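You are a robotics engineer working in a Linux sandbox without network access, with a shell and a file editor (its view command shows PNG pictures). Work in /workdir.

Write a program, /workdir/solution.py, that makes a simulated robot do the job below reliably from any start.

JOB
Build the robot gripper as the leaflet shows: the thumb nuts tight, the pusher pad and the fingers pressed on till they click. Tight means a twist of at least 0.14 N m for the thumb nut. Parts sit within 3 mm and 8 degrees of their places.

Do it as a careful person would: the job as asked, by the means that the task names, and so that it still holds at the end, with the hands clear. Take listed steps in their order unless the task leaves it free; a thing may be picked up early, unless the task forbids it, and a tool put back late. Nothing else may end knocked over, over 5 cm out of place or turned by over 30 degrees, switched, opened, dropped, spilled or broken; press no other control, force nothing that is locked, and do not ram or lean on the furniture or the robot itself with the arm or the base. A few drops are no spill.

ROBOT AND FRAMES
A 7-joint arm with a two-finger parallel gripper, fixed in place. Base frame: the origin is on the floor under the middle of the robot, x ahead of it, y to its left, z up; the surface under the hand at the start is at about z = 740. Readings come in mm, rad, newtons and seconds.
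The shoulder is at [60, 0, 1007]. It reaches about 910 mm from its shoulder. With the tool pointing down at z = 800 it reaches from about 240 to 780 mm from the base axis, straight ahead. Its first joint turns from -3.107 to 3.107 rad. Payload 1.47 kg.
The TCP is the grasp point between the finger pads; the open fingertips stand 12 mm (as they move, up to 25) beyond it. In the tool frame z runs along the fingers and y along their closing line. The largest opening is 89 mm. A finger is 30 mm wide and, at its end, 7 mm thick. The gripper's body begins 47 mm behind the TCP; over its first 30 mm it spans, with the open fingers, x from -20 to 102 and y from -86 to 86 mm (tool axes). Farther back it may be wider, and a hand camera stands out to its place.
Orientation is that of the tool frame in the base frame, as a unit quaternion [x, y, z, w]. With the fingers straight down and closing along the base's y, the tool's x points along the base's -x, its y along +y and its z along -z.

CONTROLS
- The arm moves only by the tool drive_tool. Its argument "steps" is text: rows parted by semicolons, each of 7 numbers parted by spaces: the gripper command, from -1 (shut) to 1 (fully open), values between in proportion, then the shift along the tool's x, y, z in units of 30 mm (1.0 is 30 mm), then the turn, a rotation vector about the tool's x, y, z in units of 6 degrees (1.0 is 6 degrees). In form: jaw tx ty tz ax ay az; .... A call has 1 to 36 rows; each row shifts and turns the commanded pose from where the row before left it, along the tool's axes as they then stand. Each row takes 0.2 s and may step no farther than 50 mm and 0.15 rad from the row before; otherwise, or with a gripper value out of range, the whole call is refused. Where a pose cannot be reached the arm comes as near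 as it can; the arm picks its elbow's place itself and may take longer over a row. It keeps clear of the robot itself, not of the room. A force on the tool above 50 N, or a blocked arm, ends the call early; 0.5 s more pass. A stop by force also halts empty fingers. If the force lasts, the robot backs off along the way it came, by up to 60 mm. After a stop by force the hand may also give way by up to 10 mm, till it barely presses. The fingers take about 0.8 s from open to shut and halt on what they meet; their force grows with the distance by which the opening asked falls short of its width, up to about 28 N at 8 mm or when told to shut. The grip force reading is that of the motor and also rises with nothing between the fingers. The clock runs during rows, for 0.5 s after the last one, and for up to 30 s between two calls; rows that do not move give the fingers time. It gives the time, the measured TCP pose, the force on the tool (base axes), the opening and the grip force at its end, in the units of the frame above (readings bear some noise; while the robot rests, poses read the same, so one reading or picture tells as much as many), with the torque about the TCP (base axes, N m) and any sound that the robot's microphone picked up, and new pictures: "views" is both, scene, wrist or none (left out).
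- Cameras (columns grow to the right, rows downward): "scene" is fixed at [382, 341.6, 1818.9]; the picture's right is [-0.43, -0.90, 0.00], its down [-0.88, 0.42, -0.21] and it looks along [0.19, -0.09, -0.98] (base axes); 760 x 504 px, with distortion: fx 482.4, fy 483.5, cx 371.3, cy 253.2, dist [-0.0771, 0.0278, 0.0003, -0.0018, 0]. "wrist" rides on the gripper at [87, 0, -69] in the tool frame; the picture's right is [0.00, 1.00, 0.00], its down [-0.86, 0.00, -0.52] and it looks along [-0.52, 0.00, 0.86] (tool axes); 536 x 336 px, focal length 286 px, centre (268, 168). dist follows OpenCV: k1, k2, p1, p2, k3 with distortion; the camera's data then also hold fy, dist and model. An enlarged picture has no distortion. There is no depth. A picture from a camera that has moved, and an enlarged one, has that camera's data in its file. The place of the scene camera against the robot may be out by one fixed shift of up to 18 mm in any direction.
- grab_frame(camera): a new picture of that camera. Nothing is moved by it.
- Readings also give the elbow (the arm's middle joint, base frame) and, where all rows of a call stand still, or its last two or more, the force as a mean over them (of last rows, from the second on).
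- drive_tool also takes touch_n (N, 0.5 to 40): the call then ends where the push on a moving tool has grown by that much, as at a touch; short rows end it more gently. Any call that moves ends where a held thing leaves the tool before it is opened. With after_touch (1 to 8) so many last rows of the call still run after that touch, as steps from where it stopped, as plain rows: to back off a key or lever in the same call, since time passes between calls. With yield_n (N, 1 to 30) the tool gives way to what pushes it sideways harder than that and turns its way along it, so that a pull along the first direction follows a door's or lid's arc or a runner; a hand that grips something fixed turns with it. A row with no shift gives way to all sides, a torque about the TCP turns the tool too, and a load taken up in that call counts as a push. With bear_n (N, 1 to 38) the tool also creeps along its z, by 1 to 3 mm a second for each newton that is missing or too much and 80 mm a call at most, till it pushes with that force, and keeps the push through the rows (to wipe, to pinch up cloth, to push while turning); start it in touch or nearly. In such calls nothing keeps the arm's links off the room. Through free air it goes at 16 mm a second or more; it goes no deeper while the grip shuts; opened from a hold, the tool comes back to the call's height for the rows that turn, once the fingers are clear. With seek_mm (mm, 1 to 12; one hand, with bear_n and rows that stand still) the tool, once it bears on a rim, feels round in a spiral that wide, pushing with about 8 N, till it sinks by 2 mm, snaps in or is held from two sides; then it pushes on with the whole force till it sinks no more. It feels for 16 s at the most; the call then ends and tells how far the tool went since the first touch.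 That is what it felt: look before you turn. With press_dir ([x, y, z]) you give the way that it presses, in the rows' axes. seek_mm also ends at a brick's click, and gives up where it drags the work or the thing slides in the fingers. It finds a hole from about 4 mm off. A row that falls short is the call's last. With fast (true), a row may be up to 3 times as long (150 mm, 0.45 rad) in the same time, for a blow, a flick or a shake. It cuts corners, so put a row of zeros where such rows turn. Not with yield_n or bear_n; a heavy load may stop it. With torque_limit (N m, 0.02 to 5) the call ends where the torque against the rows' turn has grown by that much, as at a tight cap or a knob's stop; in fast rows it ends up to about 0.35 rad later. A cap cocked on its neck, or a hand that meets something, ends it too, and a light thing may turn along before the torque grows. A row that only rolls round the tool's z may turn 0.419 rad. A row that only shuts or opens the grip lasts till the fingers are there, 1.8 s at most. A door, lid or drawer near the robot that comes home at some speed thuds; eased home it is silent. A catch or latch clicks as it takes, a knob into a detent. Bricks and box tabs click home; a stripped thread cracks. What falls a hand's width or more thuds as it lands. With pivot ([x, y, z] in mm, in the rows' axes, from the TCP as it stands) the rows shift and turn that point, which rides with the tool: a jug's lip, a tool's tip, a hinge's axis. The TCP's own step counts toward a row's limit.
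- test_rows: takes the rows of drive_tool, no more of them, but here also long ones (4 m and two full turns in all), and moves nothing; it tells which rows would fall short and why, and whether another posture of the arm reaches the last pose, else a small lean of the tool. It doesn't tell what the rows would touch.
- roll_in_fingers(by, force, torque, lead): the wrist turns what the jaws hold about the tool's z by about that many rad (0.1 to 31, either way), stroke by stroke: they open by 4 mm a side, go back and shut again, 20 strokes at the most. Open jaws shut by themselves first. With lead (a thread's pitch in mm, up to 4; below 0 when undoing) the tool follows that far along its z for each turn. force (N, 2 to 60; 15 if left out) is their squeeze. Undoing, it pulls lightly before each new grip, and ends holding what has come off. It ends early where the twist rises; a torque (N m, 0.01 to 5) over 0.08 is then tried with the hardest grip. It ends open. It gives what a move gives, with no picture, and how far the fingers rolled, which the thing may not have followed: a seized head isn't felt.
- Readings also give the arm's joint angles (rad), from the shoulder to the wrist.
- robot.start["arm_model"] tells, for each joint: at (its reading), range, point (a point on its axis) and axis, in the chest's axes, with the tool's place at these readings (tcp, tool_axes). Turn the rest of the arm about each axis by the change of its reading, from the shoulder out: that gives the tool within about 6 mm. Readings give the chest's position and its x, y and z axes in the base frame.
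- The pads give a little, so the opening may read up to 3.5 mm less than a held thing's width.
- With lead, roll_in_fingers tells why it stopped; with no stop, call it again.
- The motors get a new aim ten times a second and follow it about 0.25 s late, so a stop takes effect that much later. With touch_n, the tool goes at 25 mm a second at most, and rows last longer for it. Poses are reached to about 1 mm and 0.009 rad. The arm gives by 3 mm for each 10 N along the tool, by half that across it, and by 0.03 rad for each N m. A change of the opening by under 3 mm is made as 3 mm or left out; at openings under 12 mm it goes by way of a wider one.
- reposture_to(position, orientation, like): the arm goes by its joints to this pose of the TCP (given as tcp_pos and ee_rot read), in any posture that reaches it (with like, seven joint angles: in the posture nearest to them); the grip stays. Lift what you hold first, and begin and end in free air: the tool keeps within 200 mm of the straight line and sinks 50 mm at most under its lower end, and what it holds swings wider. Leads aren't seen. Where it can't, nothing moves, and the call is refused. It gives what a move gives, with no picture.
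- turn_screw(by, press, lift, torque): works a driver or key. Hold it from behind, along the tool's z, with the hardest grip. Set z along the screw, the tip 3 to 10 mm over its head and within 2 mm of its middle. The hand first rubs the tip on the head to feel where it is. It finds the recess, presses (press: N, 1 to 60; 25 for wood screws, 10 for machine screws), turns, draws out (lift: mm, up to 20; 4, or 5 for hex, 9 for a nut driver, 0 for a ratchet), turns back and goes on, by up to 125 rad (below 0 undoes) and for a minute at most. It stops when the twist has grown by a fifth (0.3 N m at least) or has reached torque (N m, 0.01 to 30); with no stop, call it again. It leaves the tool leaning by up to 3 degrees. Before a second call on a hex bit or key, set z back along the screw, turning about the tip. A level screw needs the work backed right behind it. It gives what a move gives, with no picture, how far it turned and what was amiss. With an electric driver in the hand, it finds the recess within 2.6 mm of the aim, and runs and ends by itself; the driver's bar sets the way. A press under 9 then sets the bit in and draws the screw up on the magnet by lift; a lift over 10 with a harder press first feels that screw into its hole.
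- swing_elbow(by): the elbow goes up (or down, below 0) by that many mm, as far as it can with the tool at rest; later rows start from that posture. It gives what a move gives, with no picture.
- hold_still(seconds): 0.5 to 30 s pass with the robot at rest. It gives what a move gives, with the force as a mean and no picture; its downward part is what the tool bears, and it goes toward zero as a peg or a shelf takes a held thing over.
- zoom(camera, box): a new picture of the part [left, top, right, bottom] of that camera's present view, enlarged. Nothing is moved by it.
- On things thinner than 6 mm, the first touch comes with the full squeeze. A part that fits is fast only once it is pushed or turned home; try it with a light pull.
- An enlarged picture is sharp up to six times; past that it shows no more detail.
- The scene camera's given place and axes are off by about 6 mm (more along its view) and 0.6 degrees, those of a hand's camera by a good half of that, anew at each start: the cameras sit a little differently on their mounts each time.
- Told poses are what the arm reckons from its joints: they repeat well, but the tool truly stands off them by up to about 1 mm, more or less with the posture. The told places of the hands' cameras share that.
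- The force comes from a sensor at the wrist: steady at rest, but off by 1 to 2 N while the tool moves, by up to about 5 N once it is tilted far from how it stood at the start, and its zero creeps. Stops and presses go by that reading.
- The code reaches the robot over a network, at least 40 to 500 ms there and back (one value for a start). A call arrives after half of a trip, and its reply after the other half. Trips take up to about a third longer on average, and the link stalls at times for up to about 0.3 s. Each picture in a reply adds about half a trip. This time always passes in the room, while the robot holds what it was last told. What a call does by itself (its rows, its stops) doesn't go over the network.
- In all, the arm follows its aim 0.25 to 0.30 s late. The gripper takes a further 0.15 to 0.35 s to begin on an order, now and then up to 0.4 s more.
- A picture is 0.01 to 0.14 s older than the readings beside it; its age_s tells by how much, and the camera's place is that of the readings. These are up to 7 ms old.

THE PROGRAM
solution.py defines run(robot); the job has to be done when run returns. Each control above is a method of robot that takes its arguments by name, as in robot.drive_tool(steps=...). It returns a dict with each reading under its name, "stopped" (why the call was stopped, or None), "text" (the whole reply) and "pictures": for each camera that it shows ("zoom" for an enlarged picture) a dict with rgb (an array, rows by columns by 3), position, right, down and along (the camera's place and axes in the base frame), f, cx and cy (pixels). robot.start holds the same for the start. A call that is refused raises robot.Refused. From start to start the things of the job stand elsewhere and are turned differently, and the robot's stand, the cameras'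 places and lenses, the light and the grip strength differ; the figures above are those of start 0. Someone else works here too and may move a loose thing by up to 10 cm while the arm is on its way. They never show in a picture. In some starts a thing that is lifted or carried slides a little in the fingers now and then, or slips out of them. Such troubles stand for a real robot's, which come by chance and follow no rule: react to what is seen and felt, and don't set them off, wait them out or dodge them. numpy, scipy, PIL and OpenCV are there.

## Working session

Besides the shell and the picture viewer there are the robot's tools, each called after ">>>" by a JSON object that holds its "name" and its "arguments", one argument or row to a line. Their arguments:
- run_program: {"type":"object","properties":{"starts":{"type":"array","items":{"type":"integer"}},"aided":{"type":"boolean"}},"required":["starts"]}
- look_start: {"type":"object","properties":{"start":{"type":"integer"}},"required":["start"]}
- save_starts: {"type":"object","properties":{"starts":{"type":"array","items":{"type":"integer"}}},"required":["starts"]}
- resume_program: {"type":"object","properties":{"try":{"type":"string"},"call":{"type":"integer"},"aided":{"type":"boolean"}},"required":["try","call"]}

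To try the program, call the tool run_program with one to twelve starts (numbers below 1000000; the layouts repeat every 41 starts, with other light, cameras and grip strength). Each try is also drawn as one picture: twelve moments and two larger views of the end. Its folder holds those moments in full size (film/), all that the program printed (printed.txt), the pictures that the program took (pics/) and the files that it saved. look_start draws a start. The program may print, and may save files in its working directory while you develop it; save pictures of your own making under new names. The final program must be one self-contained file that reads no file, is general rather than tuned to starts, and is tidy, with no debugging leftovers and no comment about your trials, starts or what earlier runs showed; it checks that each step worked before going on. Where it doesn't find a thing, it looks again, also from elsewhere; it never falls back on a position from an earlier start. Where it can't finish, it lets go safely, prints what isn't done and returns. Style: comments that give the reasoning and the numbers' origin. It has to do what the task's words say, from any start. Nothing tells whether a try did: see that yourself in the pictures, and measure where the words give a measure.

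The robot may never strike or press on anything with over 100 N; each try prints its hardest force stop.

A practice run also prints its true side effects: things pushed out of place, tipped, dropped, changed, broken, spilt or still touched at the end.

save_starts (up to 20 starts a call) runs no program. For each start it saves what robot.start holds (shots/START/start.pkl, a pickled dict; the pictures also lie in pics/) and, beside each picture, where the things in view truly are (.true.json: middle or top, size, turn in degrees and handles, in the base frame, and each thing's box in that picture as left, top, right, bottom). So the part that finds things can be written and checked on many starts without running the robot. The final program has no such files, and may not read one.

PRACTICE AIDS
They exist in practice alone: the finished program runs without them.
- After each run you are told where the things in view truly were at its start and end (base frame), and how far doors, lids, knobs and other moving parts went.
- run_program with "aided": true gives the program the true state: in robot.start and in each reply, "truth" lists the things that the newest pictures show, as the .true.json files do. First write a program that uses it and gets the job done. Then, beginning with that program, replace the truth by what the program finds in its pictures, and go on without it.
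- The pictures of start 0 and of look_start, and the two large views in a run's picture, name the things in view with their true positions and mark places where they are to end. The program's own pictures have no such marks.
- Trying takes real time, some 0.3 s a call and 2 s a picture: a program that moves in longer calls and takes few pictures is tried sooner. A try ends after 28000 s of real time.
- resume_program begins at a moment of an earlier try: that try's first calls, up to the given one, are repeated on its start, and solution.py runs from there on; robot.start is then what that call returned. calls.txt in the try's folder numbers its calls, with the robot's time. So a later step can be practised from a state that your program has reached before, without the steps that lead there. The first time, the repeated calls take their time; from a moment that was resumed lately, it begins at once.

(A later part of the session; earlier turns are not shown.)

```bash
cd /workdir && cat src/b_vision.py
```

```text
# -------------------------------------------------------------------- vision

Match = namedtuple("Match", "points normals pixels weights")
Sighting = namedtuple("Sighting", "pose support")
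QUARTER_TURN = np.array([[0.0, 1.0], [-1.0, 0.0]])


def best_of(sightings):
    return max(sightings, key=lambda s: s.support)


def doubled(directions):
    """Unit vectors at twice the angle: equal for an edge from dark to light and from light to dark."""
    x, y = directions[..., 0], directions[..., 1]
    return np.stack([x * x - y * y, 2 * x * y], -1) / np.maximum(x * x + y * y, 1e-12)[..., None]


def edge_field(image, blur):
    """For each pixel the doubled direction of the colour gradient, of length 1 on any clear edge."""
    gx, gy = (cv2.Sobel(image, cv2.CV_32F, *d, scale=1 / 8) for d in ((1, 0), (0, 1)))
    xx, yy, xy = (gx * gx).sum(2), (gy * gy).sum(2), (gx * gy).sum(2)
    field = np.dstack([xx - yy, 2 * xy]) / (xx + yy + 6.0 ** 2)[..., None]
    return cv2.GaussianBlur(field, (0, 0), blur)


def sample(image, pixels):
    pixels = pixels.astype(np.float32)
    return cv2.remap(image, pixels[..., 0], pixels[..., 1], cv2.INTER_LINEAR, borderMode=cv2.BORDER_REPLICATE)


def solve(matches, cameras, sigma, x, scale):
    """Robust least squares: the x for which cameras(x), a list of (view, camera <- thing), lay the
    matched points on their edges. sigma is the spread expected of x; 0 holds a value fixed."""
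    def residuals(x):
        return np.concatenate([((view.project(apply(T, m.points)) - m.pixels) * m.normals).sum(1)
                               for m, (view, T) in zip(matches, cameras(x))])

    x, sigma = np.array(x, float), np.array(sigma, float)
    free = np.flatnonzero(sigma)
    r = residuals(x)
    J = np.array([(residuals(x + 1e-3 * np.eye(len(x))[i]) - r) / 1e-3 for i in free]).T
    strength, step = np.concatenate([m.weights for m in matches]), np.zeros(len(free))
    for _ in range(6):
        w = strength / (1 + ((r + J @ step) / scale) ** 2) ** 2
        step = -np.linalg.solve(J.T @ (J * w[:, None]) + np.diag(sigma[free] ** -2),
                                J.T @ (w * r) + x[free] / sigma[free] ** 2)
    x[free] += step
    return x


class View:
    """One picture of the hand camera."""

    def __init__(self, picture, correction):
        self.rgb, self.f = picture["rgb"], picture["f"]
        self.centre = np.array([picture["cx"], picture["cy"]]) - 0.5
        self.size = np.array(self.rgb.shape[1::-1])
        self.told = np.eye(4)
        self.told[:3, :3] = Rotation.from_matrix(
            np.column_stack([picture["right"], picture["down"], picture["along"]])).as_matrix()
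        self.told[:3, 3] = picture["position"]
        self.camera = self.told @ correction
        self.screens = []       # (shape, pose) of what may stand in front of the thing looked for
        # The square root makes edges in the shade count like those in the light.
        self.image = cv2.GaussianBlur(16 * np.sqrt(self.rgb.astype(np.float32) + 8), (0, 0), 0.8)

    @cached_property
    def roughness(self):
        return norm(edge_field(self.image, 1.5), axis=2)

    def project(self, in_camera):
        return self.centre + self.f * in_camera[..., :2] / np.maximum(in_camera[..., 2:], 1.0)

    def pixels(self, points):
        return self.project(apply(inv(self.camera), points))

    def ground(self, pixels, z):
        """Where the pixels' rays meet the level z; flat rays are cut short."""
        rays = np.c_[(pixels - self.centre) / self.f, np.ones(len(pixels))] @ self.camera[:3, :3].T
        return self.camera[:3, 3] + rays * ((self.camera[2, 3] - z) / np.maximum(-rays[:, 2:], 0.55))

    def scale(self, T):
        """Pixels per mm at T."""
        return self.f / max((inv(self.camera) @ T)[2, 3], 1.0)

    def sees(self, points, screens=()):
        uv = self.pixels(points)
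        ok = (uv > 3).all(1) & (uv < self.size - 4).all(1)
        for shape, T in [*self.screens, *screens]:
            ok &= ~shape.hides(apply(inv(T), points), (inv(T) @ self.camera)[:3, 3], 0.5)
        return ok

    def edges(self, shape, T, screens=()):
        """The shape's visible edge points, their pixels and the edges' normals in the picture."""
        eye = (inv(T) @ self.camera)[:3, 3]
        points, tangents = shape.outline(eye)
        ok = self.sees(apply(T, points), screens)
        points, tangents = points[ok], tangents[ok]
        uv = self.pixels(apply(T, points))
        normals = (self.pixels(apply(T, points + 0.01 * tangents)) - uv) @ QUARTER_TURN
        return points, uv, normals / np.maximum(norm(normals, axis=1), 1e-9)[:, None]

    def match(self, shape, T, reach, screens=()):
        """Looks across each edge of the shape, up to reach pixels, for the edge in the picture."""
        points, uv, normals = self.edges(shape, T, screens)
        if len(points) < 12:
            return None
        t = span(reach + 1.5, 0.5)
        across = uv[:, None] + t[:, None] * normals[:, None]
        profile = sum(sample(self.image, across + k * (normals @ QUARTER_TURN)[:, None]) for k in (-1.5, 0, 1.5)) / 3
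        slope, t = norm(profile[:, 2:] - profile[:, :-2], axis=2), t[2:-2]
        before, here, after = slope[:, :-2], slope[:, 1:-1], slope[:, 2:]
        merit = ((here >= before) & (here > after)) * np.minimum(here, 25) * np.exp(-0.5 * (t / (0.6 * reach)) ** 2)
        best = np.arange(len(points)), merit.argmax(1)
        found = merit[best] > 0
        bend = np.minimum(before[best] - 2 * here[best] + after[best], -1e-6)
        offset = t[best[1]] + found * 0.25 * (before[best] - after[best]) / bend
        return Match(points, normals, uv + offset[:, None] * normals, found * np.clip((here[best] - 2) / 8, 0, 1))

    def support(self, shape, T, screens=()):
        """The share of the shape's visible edges that the picture shows where they should be."""
        slack = max(0.8, 0.3 * self.scale(T))
        m = self.match(shape, T, 2 * slack, screens)
        if m is None:
            return 0.0
        return float(np.mean(m.weights * (norm(self.pixels(apply(T, m.points)) - m.pixels, axis=1) < slack)))

    def fit(self, shape, T, sigma, reach=1.5, screens=(), axes=None):
        """Refines a pose that is right to about reach mm. sigma: see solve; in those axes, or the thing's own."""
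        axes = T if axes is None else axes
        x, into, rest = np.zeros(6), inv(self.camera) @ axes, inv(axes) @ T
        for share in (1, 0.7, 0.5, 0.3, 0.2, 0.2):
            pixels = max(2.0, share * reach * self.scale(T))
            m = self.match(shape, axes @ nudge(x) @ rest, pixels, screens)
            if m is None:
                return Sighting(T, 0.0)
            x = solve([m], lambda x: [(self, into @ nudge(x) @ rest)], sigma, x, max(0.6, pixels / 3))
        T = axes @ nudge(x) @ rest
        return Sighting(T, self.support(shape, T, screens))

    def scan(self, shape, T, trials, step, screens=(), axes=None):
        """Of the trial nudges of T (step mm apart), the one that lays most of the shape on edges."""
        axes = T if axes is None else axes
        points, _, normals = self.edges(shape, T, screens)
        if len(points) < 12:
            return T
        some = slice(None, None, 1 + len(points) // 200)
        points, normals = apply(inv(axes) @ T, points[some]), normals[some]
        field = edge_field(self.image, max(0.7, 0.5 * step * self.scale(T)))
        turned = Rotation.from_rotvec(trials[:, 3:], degrees=True).as_matrix() @ points.T
        uv = self.project(apply(inv(self.camera) @ axes, turned.transpose(0, 2, 1) + trials[:, None, :3]))
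        return axes @ nudge(trials[(sample(field, uv) * doubled(normals)).sum((1, 2)).argmax()]) @ inv(axes) @ T

    def locate(self, kind, shape, T, reach, sigma, screens=()):
        """Finds an upright thing that is within reach mm of T and turned so far that its rim moves as much."""
        step = max(0.5, reach / 8)
        turns = span(reach, 1.5 * step) * np.degrees(1 / min(kind.radius, 62)) / 2 if kind.period else 0
        T = self.scan(shape, T, grid(span(reach, step), span(reach, step), 0, 0, 0, turns), step, screens)
        return self.fit(shape, T, np.multiply(sigma, (1, 1, 1, 1, 1, bool(kind.period))), 1.5 * step + sigma[2], screens)

    def colour_fits(self, kind, T):
        spots = apply(T, kind.spots)
        spots = spots[self.sees(spots)]
        if len(spots) < 3:
            return False
        rgb = np.median(sample(self.rgb, self.pixels(spots)[None])[0], 0).astype(np.float32)
        hue, saturation, value = cv2.cvtColor(rgb[None, None] / 255, cv2.COLOR_RGB2HSV)[0, 0]
        if kind.hue is None:
            return saturation < 0.33
        glare = value > 0.9 and saturation < 0.3     # a top that mirrors the lamp loses its colour
        return glare or saturation > 0.12 and (hue - kind.hue[0]) % 360 < kind.hue[1] - kind.hue[0]

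    def clutter(self, kind, T, tool):
        """The share of the ground under the open fingers at tool that shows edges: a neighbour may stand there."""
        side = kind.width / 2 + np.arange(3, 18)
        spots = apply(tool, grid(span(17, 1), np.r_[-side, side], 24))
        spots[:, 2] = T[2, 3] + 5
        spots = spots[self.sees(spots, [(kind.shape, T)]) & (norm(spots[:, :2] - T[:2, 3], axis=1) > kind.radius + 3)]
        if not len(spots):
            return 0.0
        return np.mean(sample(self.roughness, self.pixels(spots)[None]) > 0.25)

    def changes(self, before, z):
        """Points on the level z where there are edges that an earlier picture from the same place lacks."""
        fresh = (self.roughness > 0.3) & (cv2.dilate(before.roughness, np.ones((7, 7), np.uint8)) < 0.25)
        density = cv2.GaussianBlur(fresh.astype(np.float32), (0, 0), 12)
        peaks = (density == cv2.dilate(density, np.ones((41, 41), np.uint8))) & (density > 0.03)
        return self.ground(np.argwhere(peaks)[:, ::-1], z)

    def search(self, kind, shape, z, most=4):
        """Sightings of a thing that stands upright on the level z, anywhere in the picture.

        The picture is redrawn as from straight above at the height of each of the shape's level rims;
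        there the rims look the same wherever the thing stands, so they can be found by correlation."""
        cell = 1.25 if kind.radius < 40 else 2.0
        ground, drop = self.ground(grid((0, 1), (0, 1)) * self.size, z), self.camera[2, 3] - z
        xs, ys = (np.arange(ground[:, i].min(), ground[:, i].max(), cell) for i in (0, 1))
        plane = np.dstack(np.meshgrid(xs, ys))
        points, tangents = shape.outline((0, 0, 1e4))
        rims = (np.abs(tangents[:, 2]) < 0.7) & (points[:, 2] > 6.5)
        heights = np.round(points[:, 2] / 3)
        yaws = np.arange(0, kind.period, np.degrees(2.4 * cell / min(kind.radius, 62))) if kind.period else [0.0]
        half = int(norm(points[rims, :2], axis=1).max() / cell) + 2
        image = cv2.GaussianBlur(self.image, (0, 0), max(0.3, 0.35 * cell * self.f / drop))
        scores = np.zeros((len(yaws), *plane.shape[:2]), np.float32)
        for height in np.unique(heights[rims]):
            layer = rims & (heights == height)
            uv = self.pixels(np.dstack([plane, np.full(plane.shape[:2], z + points[layer, 2].mean())]))
            field = edge_field(sample(image, uv), 0.6) * ((uv > 2) & (uv < self.size - 3)).all(2)[..., None]
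            channels = cv2.split(field.astype(np.float32))
            for score, yaw in zip(scores, yaws):
                turn = pose(yaw=yaw)
                column, row = np.round(apply(turn, points[layer])[:, :2] / cell + half).astype(int).T
                kernel = np.zeros((2 * half + 1, 2 * half + 1, 2), np.float32)
                np.add.at(kernel, (row, column), -doubled(apply(turn, tangents[layer])))
                for channel, weights in zip(channels, cv2.split(kernel)):
                    score += cv2.filter2D(channel, -1, weights, borderType=cv2.BORDER_CONSTANT) / rims.sum()
        best = scores.max(0)
        peaks = np.argwhere((best == cv2.dilate(best, np.ones((half, half), np.uint8))) & (best > 0.15))
        found = []
        for row, column in sorted(peaks, key=lambda p: -best[tuple(p)])[:12]:
            T = pose((*plane[row, column], z), yaws[scores[:, row, column].argmax()])
            if len(found) < most and self.colour_fits(kind, T):
                found.append(best_of(self.fit(shape, W, (2, 2, 0.5, 0, 0, 4 * bool(kind.period)), 2 * cell)
                                     for W in kind.look_alikes(T)))
        return found

    def readings(self, kind, near, levels):
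        """(way, pose, support) for the ways in which a part may lie about near. A small shape fits on any
        corner of a larger one, so they are ranked by the length of edge that they explain beyond chance."""
        found = []
        for way, z in itertools.product(kind.fallen, levels):
            for T, _ in self.search(way, way.shape, z, 2):
                if apart(T, near) < 35:
                    found.append((way, *best_of(self.locate(way, way.shape, T @ pose(yaw=yaw), 6, (3, 3, 1, 2, 2, 5))
                                                for yaw in np.arange(0, way.period or 90, 90))))
        return sorted(found, key=lambda r: (0.25 - r[2]) * len(self.edges(r[0].shape, r[1])[0]))
```

```bash
cd /workdir && cat src/c_arm.py
```

```text
# ----------------------------------------------------------------------- arm

SHOULDER = np.array([60.0, 0.0, 1007.0])
FULLY_OPEN = 89.0


class Setback(Exception):
    """Something didn't work out; the step is begun again from what can be seen."""


def hand(p, heading, lean=0.0):
    """Tool pose with the fingers down and the camera on the side of heading; lean swings the tips that way."""
    return pose(p, heading, -lean, 180)


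def lifted(T, z):
    """The tool pose T drawn back along its fingers, or straight up if it leans far, till it is at least at z."""
    way = T[:3, 2] if T[2, 2] < -0.75 else np.array([0, 0, 1])
    return pose(way * max(z - T[2, 3], 0) / way[2]) @ T


def heading_of(T):
    return np.degrees(np.arctan2(T[0, 1], -T[1, 1]))


def bearing(T):
    """Direction of a pose from the shoulder. With this as its heading the last joint is in mid-range."""
    return np.degrees(np.arctan2(T[1, 3] - SHOULDER[1], T[0, 3] - SHOULDER[0]))


def wrist_turn(T):
    return wrap(heading_of(T) - bearing(T))


def stretch(T):
    """From shoulder to wrist. By the arm's model the wrist lies 247 mm behind the TCP, 76 mm off the tool's axis."""
    d = T[:3, 3] - 247 * T[:3, 2] - SHOULDER
    along = d @ T[:3, 2]
    return np.hypot(along, norm(d - along * T[:3, 2]) - 76)


def in_reach(T):
    """The arm stretches to 649 mm and its last joint turns 175 degrees each way; both get a margin."""
    return stretch(T) < 634 and abs(wrist_turn(T)) < 166


class Arm:
    """Motion by absolute poses, and the camera that rides on the hand."""

    def __init__(self, robot):
        self.robot, self.reading = robot, robot.start
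        self.jaw = 1.0
        self.aim = self.at          # the commanded pose, which isn't told and so has to be tracked
        self.load = None            # the kind of part in the fingers
        self.clicked = False
        self.correction = np.eye(4)     # from the camera's told pose to its true one
        self.picture = robot.start["pictures"]["wrist"]
        self.mounts = [inv(self.at) @ View(self.picture, self.correction).told]

    @property
    def at(self):
        T = np.eye(4)
        T[:3, :3] = Rotation.from_quat(self.reading["ee_rot"]).as_matrix()
        T[:3, 3] = self.reading["tcp_pos"]
        return T

    @property
    def opening(self):
        return self.reading["gripper_width"]

    @property
    def mount(self):
        """Tool <- camera as told; the median over all pictures, as each reading is rounded."""
        first = self.mounts[0]
        return first @ nudge(np.median([twist(inv(first) @ M) for M in self.mounts], 0))

    def call(self, control, **arguments):
        """Any control that moves; listens, and notices when a held part is gone."""
        try:
            self.reading = control(**arguments)
        except self.robot.Refused as refusal:
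            raise Setback(f"the robot refused a move ({refusal})") from refusal
        self.clicked |= bool(re.search(r"heard:.*(snap|click)", self.reading["text"]))
        if self.load and not self.grips(self.load):
            kind, self.load, self.aim = self.load, None, self.at
            raise Setback(f"the {kind.name} slipped out of the fingers")
        return self.reading["stopped"]

    def grips(self, kind):
        """The opening reads up to 3.5 mm less than the held width."""
        return abs(self.opening - kind.width + 1) < 3.5

    def drive(self, poses, **options):
        """One row for each pose. Returns whether the call ran to its end."""
        for i in range(0, len(poses), 36):
            chunk = poses[i:i + 36]
            rows = [[self.jaw, *(twist(inv(A) @ B) / (30, 30, 30, 6, 6, 6))] for A, B in zip([self.aim, *chunk], chunk)]
            steps = "; ".join(" ".join(f"{v:.5f}" for v in row) for row in rows)
            if self.call(self.robot.drive_tool, steps=steps, **options):
                self.aim = self.at
                return False
            self.aim = chunk[-1]
        if not options:
            # In free air the arm settles within 0.3 mm of its aim, so a lasting miss is an error of the tracking.
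            miss = twist(inv(self.aim) @ self.at)
            self.aim = self.aim @ nudge(miss * (0.7 if norm(miss) < 3 else 1))
        return True

    def path(self, start, goal, step):
        """Poses along the straight line; the hand turns the way that keeps the last joint in range."""
        h0, h1 = (bearing(T) + wrist_turn(T) for T in (start, goal))
        level = pose(yaw=-h0) @ start
        tilt = twist(inv(level) @ pose(yaw=-h1) @ goal)[3:]
        shift = goal[:3, 3] - start[:3, 3]
        n = int(max(norm(shift) / step, (abs(h1 - h0) + norm(tilt)) / 7.5)) + 1
        poses = []
        for t in np.arange(1, n + 1) / n:
            T = pose(yaw=h0 + t * (h1 - h0)) @ level @ nudge(np.r_[0, 0, 0, t * tilt])
            T[:3, 3] = start[:3, 3] + t * shift
            poses.append(T)
        return poses

    def go(self, *goals, step=35.0, **options):
        """Through the goals; two still rows at the end let the arm settle."""
        poses = []
        for goal in goals:
            poses += self.path(poses[-1] if poses else self.aim, goal, step)
        return self.drive(poses + [poses[-1]] * 2, **options)

    def set_opening(self, opening):
        self.jaw = float(np.clip(2 * opening / FULLY_OPEN - 1, -1, 1))

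    def grip(self, opening):
        self.set_opening(opening)
        self.drive([self.aim])

    def unwind(self, T):
        """To T with the elbow up and the forearm unrolled, where the joints have most room."""
        like = [np.radians(bearing(T)), 0.0, 0.0, 1.8, 0.0, 1.2, -np.radians(wrist_turn(T))]
        self.call(self.robot.reposture_to, position=T[:3, 3].tolist(), like=like,
                  orientation=Rotation.from_matrix(T[:3, :3]).as_quat().tolist())
        self.aim = self.at

    def photo(self, box):
        view = View(self.robot.zoom(camera="wrist", box=[float(v) for v in box])["pictures"]["zoom"], self.correction)
        self.mounts.append(inv(self.at) @ view.told)
        view.tool = view.told @ inv(self.mount)
        view.screens.append((hand_shape(self.load.width if self.load else self.opening), view.tool))
        return view

    def photo_of(self, points, margin):
        """A picture enlarged (six times at most) so far that the points fill it, with margin mm to spare."""
        whole = View(self.picture, self.correction)
        seen = apply(inv(self.at @ self.mount @ self.correction), points)
        uv, spare = whole.project(seen), margin * whole.f / seen[:, 2].mean()
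        low, high = uv.min(0) - spare, uv.max(0) + spare
        size = whole.size * np.clip(((high - low) / whole.size).max(), 1 / 6, 1)
        corner = np.clip((low + high - size) / 2, 0, whole.size - size)
        return self.photo([*corner, *(corner + size)])
```

```bash
cd /workdir && cat src/d_job.py
```

```text
# ----------------------------------------------------------------------- job

@dataclass(eq=False)
class Step:
    kind: Kind
    host: Kind              # what it goes on ...
    host_place: np.ndarray  # ... and where that is in the body's frame
    seat: np.ndarray        # the part's place in the host's frame
    # Heights above the seat:
    lead_in: float          # where it can first touch something
    guided: float           # below this it has found its way in, and may be pushed firmly
    rest: float             # where it is let go
    done: bool = False

    @property
    def place(self):
        return self.host_place @ self.seat


def leaflet():
    """The leaflet's steps in its order. The spring and the cover are let go early, and drop the rest of
    the way, because the fingertips would meet the bore's rim and the jaws' ribs."""
    thirds = [pose(yaw=yaw) for yaw in (0, 120, 240)]
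    piston = Step(PISTON, BODY, pose(), pose((0, 0, 26)), 38, 20, 0)
    jaws = [Step(JAW, BODY, pose(), third @ pose((35.9, 0, 48)), 16, 13, 0) for third in thirds]
    fingers = [Step(FINGER, JAW, jaw.place, pose((5, 0, 30)), 8, 7, 1.5) for jaw in jaws]
    return [Step(SPRING, BODY, pose(), pose((0, 0, 24)), 40, 0, 17), piston, *jaws,
            Step(COVER, BODY, pose(), pose((0, 0, 64)), 34, 0, 4.5),
            *(Step(NUT, STUD, third @ pose((-45, 0, 64)), pose((0, 0, 8)), 9, 0, 6) for third in thirds),
            Step(PAD, PISTON, piston.place, pose((0, 0, 63)), 9, 7, 1.5), *fingers,
            *(Step(SLEEVE, FINGER, finger.place, pose((-7, 0, 16.1)), 21, 18, 0) for finger in fingers)]


# The survey: (radius from the shoulder, bearings) of tiles of about 380 x 240 mm that overlap by a third.
TILES = ((430, (42, 6, -30)), (575, (-32, -7, 19, 45)), (715, (42, 19, -4, -27)))
TILE_BOX = (100, 0, 436, 210)       # the part of the picture above the open fingers
BOARD = 20.0
PLAY = 9.0      # the fingers open by this much more than a part's width: clear of it, but not into its neighbours
# Where a part doesn't go in it is tried this far aside (tool x, y). The fits leave 0.4 to 0.9 mm of play,
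# and the pictures tell less along the tool's x, which the camera sees at a slant.
SIDE_STEPS = ((0, 0), (0.9, 0), (-0.9, 0), (0, 0.6), (0, -0.6), (0.9, 0.6), (-0.9, -0.6), (0.9, -0.6), (-0.9, 0.6))


class Job:
    def __init__(self, robot):
        self.robot, self.arm = robot, Arm(robot)
        self.steps = leaflet()
        self.table = 740.0
        self.body = None
        self.calibrated = False
        self.tiles, self.leads, self.emptied = [], {}, []
        self.first = []
        self.held = self.origin = None      # the held part in the tool's frame, and where it stood

    # ---- finding

    def overlook(self, radius, azimuth):
        self.arm.go(hand(SHOULDER + apply(pose(yaw=azimuth), (min(radius, 720) - 58, 0, 58)), azimuth, 20))

    def overlook_at(self, T):
        self.rise(1000)
        self.arm.set_opening(FULLY_OPEN)
        self.overlook(apart(T, pose(SHOULDER)), bearing(T))

    def survey(self, shift=0):
        self.rise(1000)
        self.arm.unwind(hand(SHOULDER + apply(pose(yaw=20), (380, 0, 58)), 20, 20))
        self.arm.set_opening(FULLY_OPEN)
        self.tiles, self.leads, self.emptied = [], {}, []
        for radius, azimuths in TILES:
            for azimuth in azimuths:
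                self.overlook(radius - 6 * abs(shift), azimuth + shift)
                self.tiles.append(self.arm.photo(TILE_BOX))

    def shape_of(self, kind):
        return self.assembly() if kind is BODY else kind.shape

    def sightings(self, kind, level):
        """Those of the last survey, one for each place. The sure ones come first, and of them the nearest
        to the body, so that a part isn't carried over its fellows."""
        if (kind, level) not in self.leads:
            found = [s for tile in self.tiles for s in tile.search(kind, self.shape_of(kind), self.table + level)]
            found = [s for s in found if s.support > 0.4 and s is best_of(o for o in found if apart(o.pose, s.pose) < 15)]
            self.leads[kind, level] = sorted(found, key=lambda s: (
                max(0.65 - s.support, 0), -s.support if kind is BODY else apart(s.pose, self.body)))
        return self.leads[kind, level]

    def examine(self, kind, T, margin):
        view = self.arm.photo_of(kind.box(T), margin)
        sigma = (3, 3, 0 if self.calibrated else 0.7, 0, 0, 5)
        return view, best_of(view.locate(kind, self.shape_of(kind), W, 8, sigma) for W in kind.look_alikes(T))

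    def surveys(self, kind):
        """Goes through the survey at hand and then, for as long as the caller asks, three more from other places."""
        yield
        for shift in (0, 10, -10):
            self.survey(shift)
            self.first = self.first or self.tiles
            if kind.fallen and not shift:
                self.check_strays(kind)
            yield

    def candidates(self, kind):
        tried = []
        for level in (0,) if kind is BODY else (BOARD, 0):
            for T, support in self.sightings(kind, level):
                if any(apart(T, E) < 15 for E in tried + self.emptied) or kind is not BODY and apart(T, self.body) < 70:
                    continue
                T = raised(T, self.table + level - T[2, 3])
                if support < 0.65:
                    self.overlook_at(T)
                    T, support = self.examine(kind, T, 12)[1]
                if support > 0.38:
                    tried.append(T)
                    yield T

    def rise(self, z):
        if self.arm.aim[2, 3] < z - 1:
            self.arm.go(lifted(self.arm.aim, z))

    def swing_over(self, T):
        """High above T, in a posture that leaves the joints room for an unusual turn or lean."""
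        self.rise(1000)
        self.arm.unwind(raised(T, 960 - T[2, 3]))

    def calibrate(self, body):
        arm, views, matches = self.arm, [], []
        x = np.zeros(12)
        for turn, lean in ((0, 30), (0, 0), (110, 0), (-110, 0)):
            now = body @ nudge(x[6:])
            T = hand(apply(now, (0, 0, 64)), bearing(body) + turn, lean) @ pose((5, 0, -105))
            arm.go(T)
            view = arm.photo_of(apply(now, around(62, 64)), 12)
            seen = view.locate(BODY, BODY.shape, now, 12, (10, 10, 6, 0, 0, 5))
            seen = view.fit(BODY.shape, seen.pose, (3, 3, 3, 1, 1, 1))
            if seen.support < 0.5:
                raise Setback("the body isn't where it was seen")
            views.append(view)
            matches.append(view.match(BODY.shape, seen.pose, 2.5))
            for scale in (50, 10, 2, 0.7, 0.5):
                x = solve(matches, lambda x: [(v, inv(v.told @ nudge(x[:6])) @ body @ nudge(x[6:])) for v in views],
                          (3, 3, 6, 0.4, 0.4, 0.4, 10, 10, 1.5, 0.1, 0.1, 5), x, scale)
            arm.correction = nudge(x[:6])
        body = body @ nudge(x[6:])
        for view in views:
            view.camera = view.told @ arm.correction
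            if view.support(BODY.shape, body) < 0.2:
                arm.correction = np.eye(4)
                raise Setback("the body was moved between two views")
        self.body, self.table, self.calibrated = pose(body[:3, 3], yaw_of(body)), body[2, 3], True
        self.leads = {}
        for tile in self.tiles:
            tile.camera = tile.told @ arm.correction

    def find_body(self):
        for T in (T for _ in self.surveys(BODY) for T in self.candidates(BODY)):
            try:
                if not self.calibrated:
                    return self.calibrate(T)
                self.body = T
                self.stand_over(raised(T, 64))
                return self.see_assembly()
            except Setback:
                self.body = None
        raise Setback("the body wasn't found")

    # ---- the assembly so far

    def assembly(self):
        shape = Shape().include(BODY.shape, pose())
        for step in self.steps:
            if step.done and step.kind is not SPRING:
                shape.include(fitted_cover_shape() if step.kind is COVER else step.kind.shape, step.place)
        return shape

    def top(self):
        return self.table + max([BODY.height] + [s.place[2, 3] + s.kind.height for s in self.steps if s.done])

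    def stand_over(self, T):
        """With open, empty fingers above a place on the assembly, from where it is seen well."""
        self.arm.set_opening(60)
        self.travel(hand((*T[:2, 3], max(self.top() + 60, T[2, 3] + 90)), bearing(T)))

    def see_assembly(self):
        view = self.arm.photo_of(apply(self.body, around(62, 66)), 3)
        body = pose((*self.body[:2, 3], self.table), yaw_of(self.body))
        seen = view.locate(BODY, self.assembly(), body, 5, (2, 2, 0.3, 0, 0, 2), self.in_the_way())
        if seen.support < 0.3:
            self.body = None
            raise Setback("the body isn't where it was")
        self.body = seen.pose

    def in_the_way(self):
        return [(self.arm.load.shape, self.arm.at @ self.held)] if self.arm.load else []

    def see_on_assembly(self, kind, T, sigma):
        view = self.arm.photo_of(kind.box(T), 5)
        others = [(s.kind.shape, self.body @ s.place) for s in self.steps if s.done and s.kind not in (kind, SPRING)]
        if kind is not STUD:
            others.append((BODY.shape, self.body))
        return view.locate(kind, kind.shape, T, 3, sigma, self.in_the_way() + others)

    def seat_of(self, step):
        """The step's seat as the pictures show it now: the hosts have play, so each is looked at itself."""
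        self.see_assembly()
        host = self.body @ step.host_place
        if step.host is not BODY:
            seen = self.see_on_assembly(step.host, host, (1, 1, 0.3, 0, 0, 1))
            if seen.support > 0.4:
                host = seen.pose
        return host @ step.seat

    def sits(self, kind, T, slack=3):
        """Whether the part is seen at T; the job allows 3 mm and 8 degrees."""
        seen = self.see_on_assembly(kind, T, (1 if kind is JAW else 0.5, 0.5, 2, 0, 0, 2))
        off = twist(inv(T) @ seen.pose)
        return seen.support > 0.45 and norm(off[:2]) < 3.5 and abs(off[2]) < slack and abs(off[5]) < 5

    # ---- taking a part

    def plan(self, step, T, view=None):
        """(tool pose at the part, the part's pose in the tool, its turn on the seat), with the least lean,
        room for the fingers if a view is given, and the least turn of the wrist."""
        kind, seat = step.kind, self.body @ step.place
        for lean in np.arange(0, 41, 5):
            options = []
            for side, tilt in grid((0, 180), (lean, -lean) if kind.period == 360 else lean):
                shift = -7 * np.clip(tilt / 10, -1, 1)
                height = max(kind.tips, kind.floor + (15 - abs(shift)) * np.sin(np.radians(lean)))
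                grip = (hand((kind.middle, 0, height), side + 90 * (kind is COVER), tilt)
                        @ pose((-shift, 0, -tip_reach(kind.width))))
                turns = [pose(yaw=yaw) for yaw in np.arange(0, 360, kind.period or 360)]
                turn = min(turns, key=lambda turn: abs(wrist_turn(seat @ turn @ grip)))
                place = seat @ turn @ grip
                if kind.period:
                    picks = [T @ turn @ grip for turn in turns]
                else:
                    picks = [pose(T[:3, 3], bearing(T) - side + yaw) @ grip for yaw in span(90, 30)]
                for pick in picks:
                    if all(map(in_reach, (pick, raised(pick, 30), place, raised(place, 80)))):
                        cost = max(abs(wrist_turn(pick)), abs(wrist_turn(place))) + 0.1 * abs(wrist_turn(pick))
                        if view and not kind.period and kind is not PISTON:
                            cost += 2000 * max(0.0, view.clutter(kind, T, pick) - 0.04)
                        options.append((cost, pick, inv(grip), turn))
            if options:
                return min(options, key=lambda option: option[0])[1:]
        return None

    def travel(self, goal, floor=None):
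        """To the goal, the way there with the TCP no lower than floor: the fingertips 20 mm over the assembly."""
        floor = floor or self.top() + 45
        self.arm.go(lifted(self.arm.aim, floor), lifted(goal, floor), goal)
        if norm(self.arm.at[:3, 3] - goal[:3, 3]) > 5:
            raise Setback("the arm fell short of its goal")

    def take(self, kind, pick, held):
        """Comes down on a part from 70 mm away, grips it and lifts it clear."""
        arm = self.arm
        if abs(wrist_turn(pick) - wrist_turn(arm.aim)) > 20:
            arm.go(pick @ pose((0, 0, -70)))
        if arm.go(pick @ pose((0, 0, -30)), pick, step=10, touch_n=5):
            arm.grip(0)
            if arm.grips(kind):
                arm.load, self.origin = kind, pick @ held
                # The pads centre and square the part; the rest of the arm's miss stays in the grip.
                self.held = nudge(twist(inv(arm.at) @ pick) * (1, 0, 1, 0, 1, 0)) @ held
                arm.go(raised(pick, 30), step=15)
                return
            arm.grip(kind.width + PLAY)
        arm.go(pick @ pose((0, 0, -70)))
        raise Setback(f"the fingers didn't get the {kind.name}")

    def approach(self, kind, T, pick):
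        """Takes a close look at the part from 70 mm short of the grip."""
        self.arm.set_opening(kind.width + PLAY)
        self.travel(pick @ pose((0, 0, -70)))
        return self.examine(kind, T, 12 if kind.period else 24)

    def fetch(self, step):
        """Finds the step's part and lifts it. Returns how it is to be turned on its seat."""
        kind = step.kind
        for _ in self.surveys(kind):
            for T in self.candidates(kind):
                if plan := self.plan(step, T):
                    view, (T, support) = self.approach(kind, T, plan[0])
                    if support > 0.38 and (plan := self.plan(step, T, view)):
                        self.take(kind, *plan[:2])
                        self.emptied.append(T)
                        return plan[2]
        raise Missing(f"no {kind.name} was found")

    def check_strays(self, kind):
        """Looks closely wherever something has turned up since the first survey: the part may have fallen over."""
        checked, levels = [], (self.table + BOARD, self.table)
        for before, tile in zip(self.first, self.tiles):
            for T in map(pose, tile.changes(before, self.table + BOARD + 10)):
                hidden = not tile.sees([T[:3, 3]], [(self.assembly(), self.body)])[0]
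                if hidden or apart(T, self.body) < 90 or any(apart(T, C) < 30 for C in checked):
                    continue
                checked.append(T)
                self.overlook_at(T)
                view = self.arm.photo_of(apply(T, around(kind.height / 2 + 30, 0)), 0)
                upright = [s.support for other in {step.kind for step in self.steps if not step.done} for z in levels
                           for s in view.search(other, other.shape, z, 1) if apart(s.pose, T) < other.radius + 12]
                for way, W, support in view.readings(kind, T, levels)[:3]:
                    if support > max([0.5, *upright]):
                        self.stand_up(way, pose((*W[:2, 3], min(levels, key=lambda z: abs(z - W[2, 3]))), yaw_of(W)))

    def stand_up(self, kind, T):
        """If a fallen part lies at T, tips it up by 75 degrees there; from that it settles the rest of the way."""
        tip, tipped = tip_reach(kind.width), pose(pitch=-75)
        # The hand leans as far forward as it can to take the part, so that it needn't lie flat to set it down.
        # The part's underside comes 3 mm inside the fingers' rear edge, so that both reach the ground together.
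        turns = sorted((pose(yaw=yaw) for yaw in np.arange(0, 360, kind.period or 45)),
                       key=lambda turn: abs(wrist_turn(T @ turn)))
        grips = [hand((kind.shape.points[:, 0].min() + 12, 0, 2 + 15 * np.sin(np.radians(lean))), 0, -lean)
                 @ pose((0, 0, -tip)) for lean in (20, 10, 0)]
        ways = [(T @ turn, grip) for grip in grips for turn in turns if in_reach(T @ turn @ grip)]
        if not ways:
            return
        T, grip = ways[0]
        self.swing_over(T @ grip)
        W, support = self.approach(kind, T, T @ grip)[1]
        if support < 0.5 or abs(wrap(yaw_of(W) - yaw_of(T))) > 90:
            return
        self.take(kind, W @ grip, inv(grip))
        lowest = apply(tipped, [*kind.shape.points, apply(grip, (-15, 0, tip))])[:, 2].min()
        puts = [pose(W[:3, 3] - (0, 0, lowest), bearing(W) + yaw) @ tipped @ grip for yaw in span(120, 40)]
        for put in sorted(filter(in_reach, puts), key=lambda put: abs(stretch(put) - 480))[:3]:
            self.swing_over(put)
            self.arm.go(raised(put, 100))
            self.sink(raised(put, -3), 4, 3)
            if self.arm.at[2, 3] < put[2, 3] + 4:       # else the hand has met something this way round
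                self.let_go()
                break
        raise Setback(f"a {kind.name} had to be stood up")

    def let_go(self):
        arm, kind = self.arm, self.arm.load
        arm.go(arm.at)      # takes the load off, so that the hand doesn't spring forward
        arm.load = None
        arm.grip(kind.width + (3 if kind is COVER else PLAY))   # beside the cover's boss stand the jaws' pins
        arm.go(raised(arm.aim, 25), step=12)

    def put_back(self):
        """Stands the held part where it came from."""
        goal = self.origin @ inv(self.held)
        self.travel(raised(goal, 15), self.top() + 25 + goal[2, 3] - self.origin[2, 3])
        self.sink(raised(goal, -3), 5, 2)
        self.let_go()

    # ---- putting it on

    def see_held(self, doubt):
        """Measures how the part lies in the fingers. Between the pads it can only slide and swing, and a
        round one turn. One picture tells depth to about 1 mm only, so unless there is doubt a shift is
        put down to the likeliest cause, a slide along the fingers."""
        kind = self.arm.load
        view = self.arm.photo_of(kind.box(self.arm.at @ self.held), 8)
        T, pads, turns = view.tool @ self.held, view.tool @ pose((0, 0, 15)), kind is COVER

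        def look(T, trials, sigma):
            T = view.scan(kind.shape, T, trials, 0.6, axes=pads)
            return view.fit(kind.shape, T, sigma, 1.2, axes=pads)

        seen = look(T, grid(0, span(0.6, 0.6), np.arange(-1.2, 8, 0.4), 0, 0, span(6 * turns, 0.5)),
                    (0.08, 0.3, 0.25, 0, 0.2, turns))
        if doubt or seen.support < 0.45:
            slides = grid(span(6, 0.6), 0, np.arange(-4.2, 9, 0.6), 0, 0, span(6 * turns, 1))
            other = best_of(look(pads @ pose(pitch=swing) @ inv(pads) @ T, slides, (1, 0.3, 1, 0, 1, turns))
                            for swing in span(24, 3))
            if other.support > seen.support + (0 if doubt else 0.15):
                seen = other
        if seen.support < 0.25:
            raise Setback(f"the {kind.name} isn't seen in the fingers")
        self.held = inv(view.tool) @ seen.pose

    def sink(self, goal, force, row):
        """Straight to the goal in rows of that length, or till the push has grown by force."""
        return self.arm.drive(self.arm.path(self.arm.aim, goal, row) + [goal], touch_n=force)

    def insert(self, step, goal):
        """Lowers the held part towards the tool pose goal. Returns whether it went in."""
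        arm = self.arm
        # Aiming 3.5 mm too deep makes a light push, by the arm's give. Not where the fingertips are what would touch.
        deepest = step.rest - (0 if step.kind in (SPRING, COVER) else 3.5)
        for side_step in SIDE_STEPS:
            aim = pose(apply(pose(yaw=heading_of(goal)), (*side_step, 0))) @ goal
            arm.go(raised(aim, step.lead_in + 8), raised(aim, step.lead_in + 3))
            # Gently at first: a part that stands on a rim swings in the fingers under about 10 N.
            self.sink(raised(aim, deepest), 6, 2)
            if step.rest + 1.2 < arm.at[2, 3] - aim[2, 3] < step.guided:
                self.sink(raised(aim, deepest - 3), 16, 2)
            if arm.at[2, 3] - aim[2, 3] < step.rest + 2.3:
                return True
            arm.go(raised(aim, step.lead_in + 8))
        return False

    def bring(self, step):
        """Fetches the part and leaves it on its seat, which is returned."""
        kind, arm = step.kind, self.arm
        turn = self.fetch(step)
        for doubt in (False, True, True):
            seat = self.body @ step.place @ turn
            hover = raised(seat, self.top() + 25 - seat[2, 3]) @ inv(self.held)
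            if kind is COVER:       # held right above the body it would hide it
                hover = pose(apply(pose(yaw=heading_of(hover)), (-90, 0, 0))) @ hover
            self.travel(hover, hover[2, 3])
            self.see_held(doubt)
            seat = self.seat_of(step)
            goal = seat @ turn @ inv(self.held)
            arm.go(raised(goal, self.top() + 25 - seat[2, 3]))
            if self.insert(step, goal):
                self.let_go()
                arm.set_opening(60)
                arm.go(raised(goal, 55))
                return seat
        raise Setback(f"the {kind.name} doesn't go in")

    # ---- making it fast

    def press_home(self, kind, T):
        """Presses on the part's top with shut fingers till it clicks."""
        arm = self.arm
        top = hand(apply(T, (-7 * (kind is FINGER), 0, kind.height + tip_reach(0))), heading_of(arm.aim))
        # A finger's post stands 7 mm off its middle and is 37 mm high: only a push that slants outwards
        # bears on both pins alike.
        slant = 0.15 * T[:3, 0] * (kind is FINGER)
        # The arm gives by 1 mm for about 1.6 N, so these depths make about 20 to 38 N. As it gives, the hand
        # would drift away from the shoulder by 0.3 mm for each mm, so it aims inwards by as much.
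        way = apply(pose(yaw=bearing(top)), (-0.3, 0, -1)) + slant
        arm.set_opening(0)
        arm.go(raised(top, 30), raised(top, 3), step=8)
        for depth in (13, 17, 21, 24):
            if not arm.clicked:
                unloaded = np.array(arm.reading["ft_force"])
                self.sink(pose(depth * way) @ top, 38, 1.5)
                force = np.array(arm.reading["ft_force"]) - unloaded
                if force[2] > 10:   # gives way to what was felt sideways, beyond the slant that is wanted
                    way[:2] += 0.75 * (force[:2] / force[2] + slant[:2])
                arm.go(raised(top, 3), step=6)
        arm.go(raised(top, 20))
        arm.set_opening(60)
        arm.go(raised(top, 45))
        if not arm.clicked:
            raise Setback(f"the {kind.name} didn't click")

    def tighten(self, T):
        """Turns the nut that stands at T down its 1 mm thread till the twist is 0.2 N m: 0.14 and a margin."""
        arm = self.arm
        grip = hand(apply(T, (0, 0, 5 + tip_reach(NUT.width))), bearing(T))
        arm.set_opening(NUT.width + PLAY)
        arm.go(raised(grip, 25))
        stopped = None
        if arm.go(grip, step=5, touch_n=5):
            for _ in range(5):      # a call makes about 17 rad, and the nut needs 38
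                stopped = stopped or arm.call(self.robot.roll_in_fingers, by=31, force=15, torque=0.2, lead=1.0)
            arm.aim = arm.at
        arm.set_opening(arm.opening)
        arm.go(raised(arm.aim, 60))
        arm.set_opening(60)
        arm.unwind(raised(grip, 55))
        if "torque asked" not in (stopped or ""):
            raise Setback(f"the {NUT.name} didn't get tight")

    def attempt(self, step, again):
        kind, seat = step.kind, None
        if self.body is None:
            self.find_body()
        # A nut stands 6 mm above its seat till it is turned.
        lift, slack = (4, 6) if kind is NUT else (0, 3)
        if again:       # the part may be on its seat already
            self.stand_over(self.body @ step.place)
            seat = self.seat_of(step)
        if seat is None or not self.sits(kind, raised(seat, lift), slack):
            self.arm.clicked = False
            seat = self.bring(step)
            if not self.sits(kind, raised(seat, lift), slack + 1.5 * (kind in (PAD, FINGER))):
                raise Setback(f"the {kind.name} isn't on its seat")
        if kind is NUT:
            self.tighten(raised(seat, 6))
        elif kind in (PAD, FINGER) and not self.arm.clicked:
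            self.press_home(kind, seat)
        else:
            return
        if not self.sits(kind, seat):
            raise Setback(f"the {kind.name} isn't home")

    def complete(self, step):
        for again in range(6):
            try:
                self.attempt(step, again)
                step.done = True
                return
            except Setback as setback:
                print(f"Setback: {setback}.")
                self.tiles, self.leads = [], {}     # things may have moved
                if self.arm.load:
                    with suppress(Setback):
                        self.put_back()
        raise Missing(f"the {step.kind.name} couldn't be fitted")


class Missing(Exception):
    """The job can't go on."""


def run(robot):
    job = Job(robot)
    try:
        for step in job.steps:
            job.complete(step)
    except Missing as reason:
        print(f"Stopped: {reason}. Not done:", ", ".join(s.kind.name for s in job.steps if not s.done))
    with suppress(Setback):
        job.rise(1000)
```

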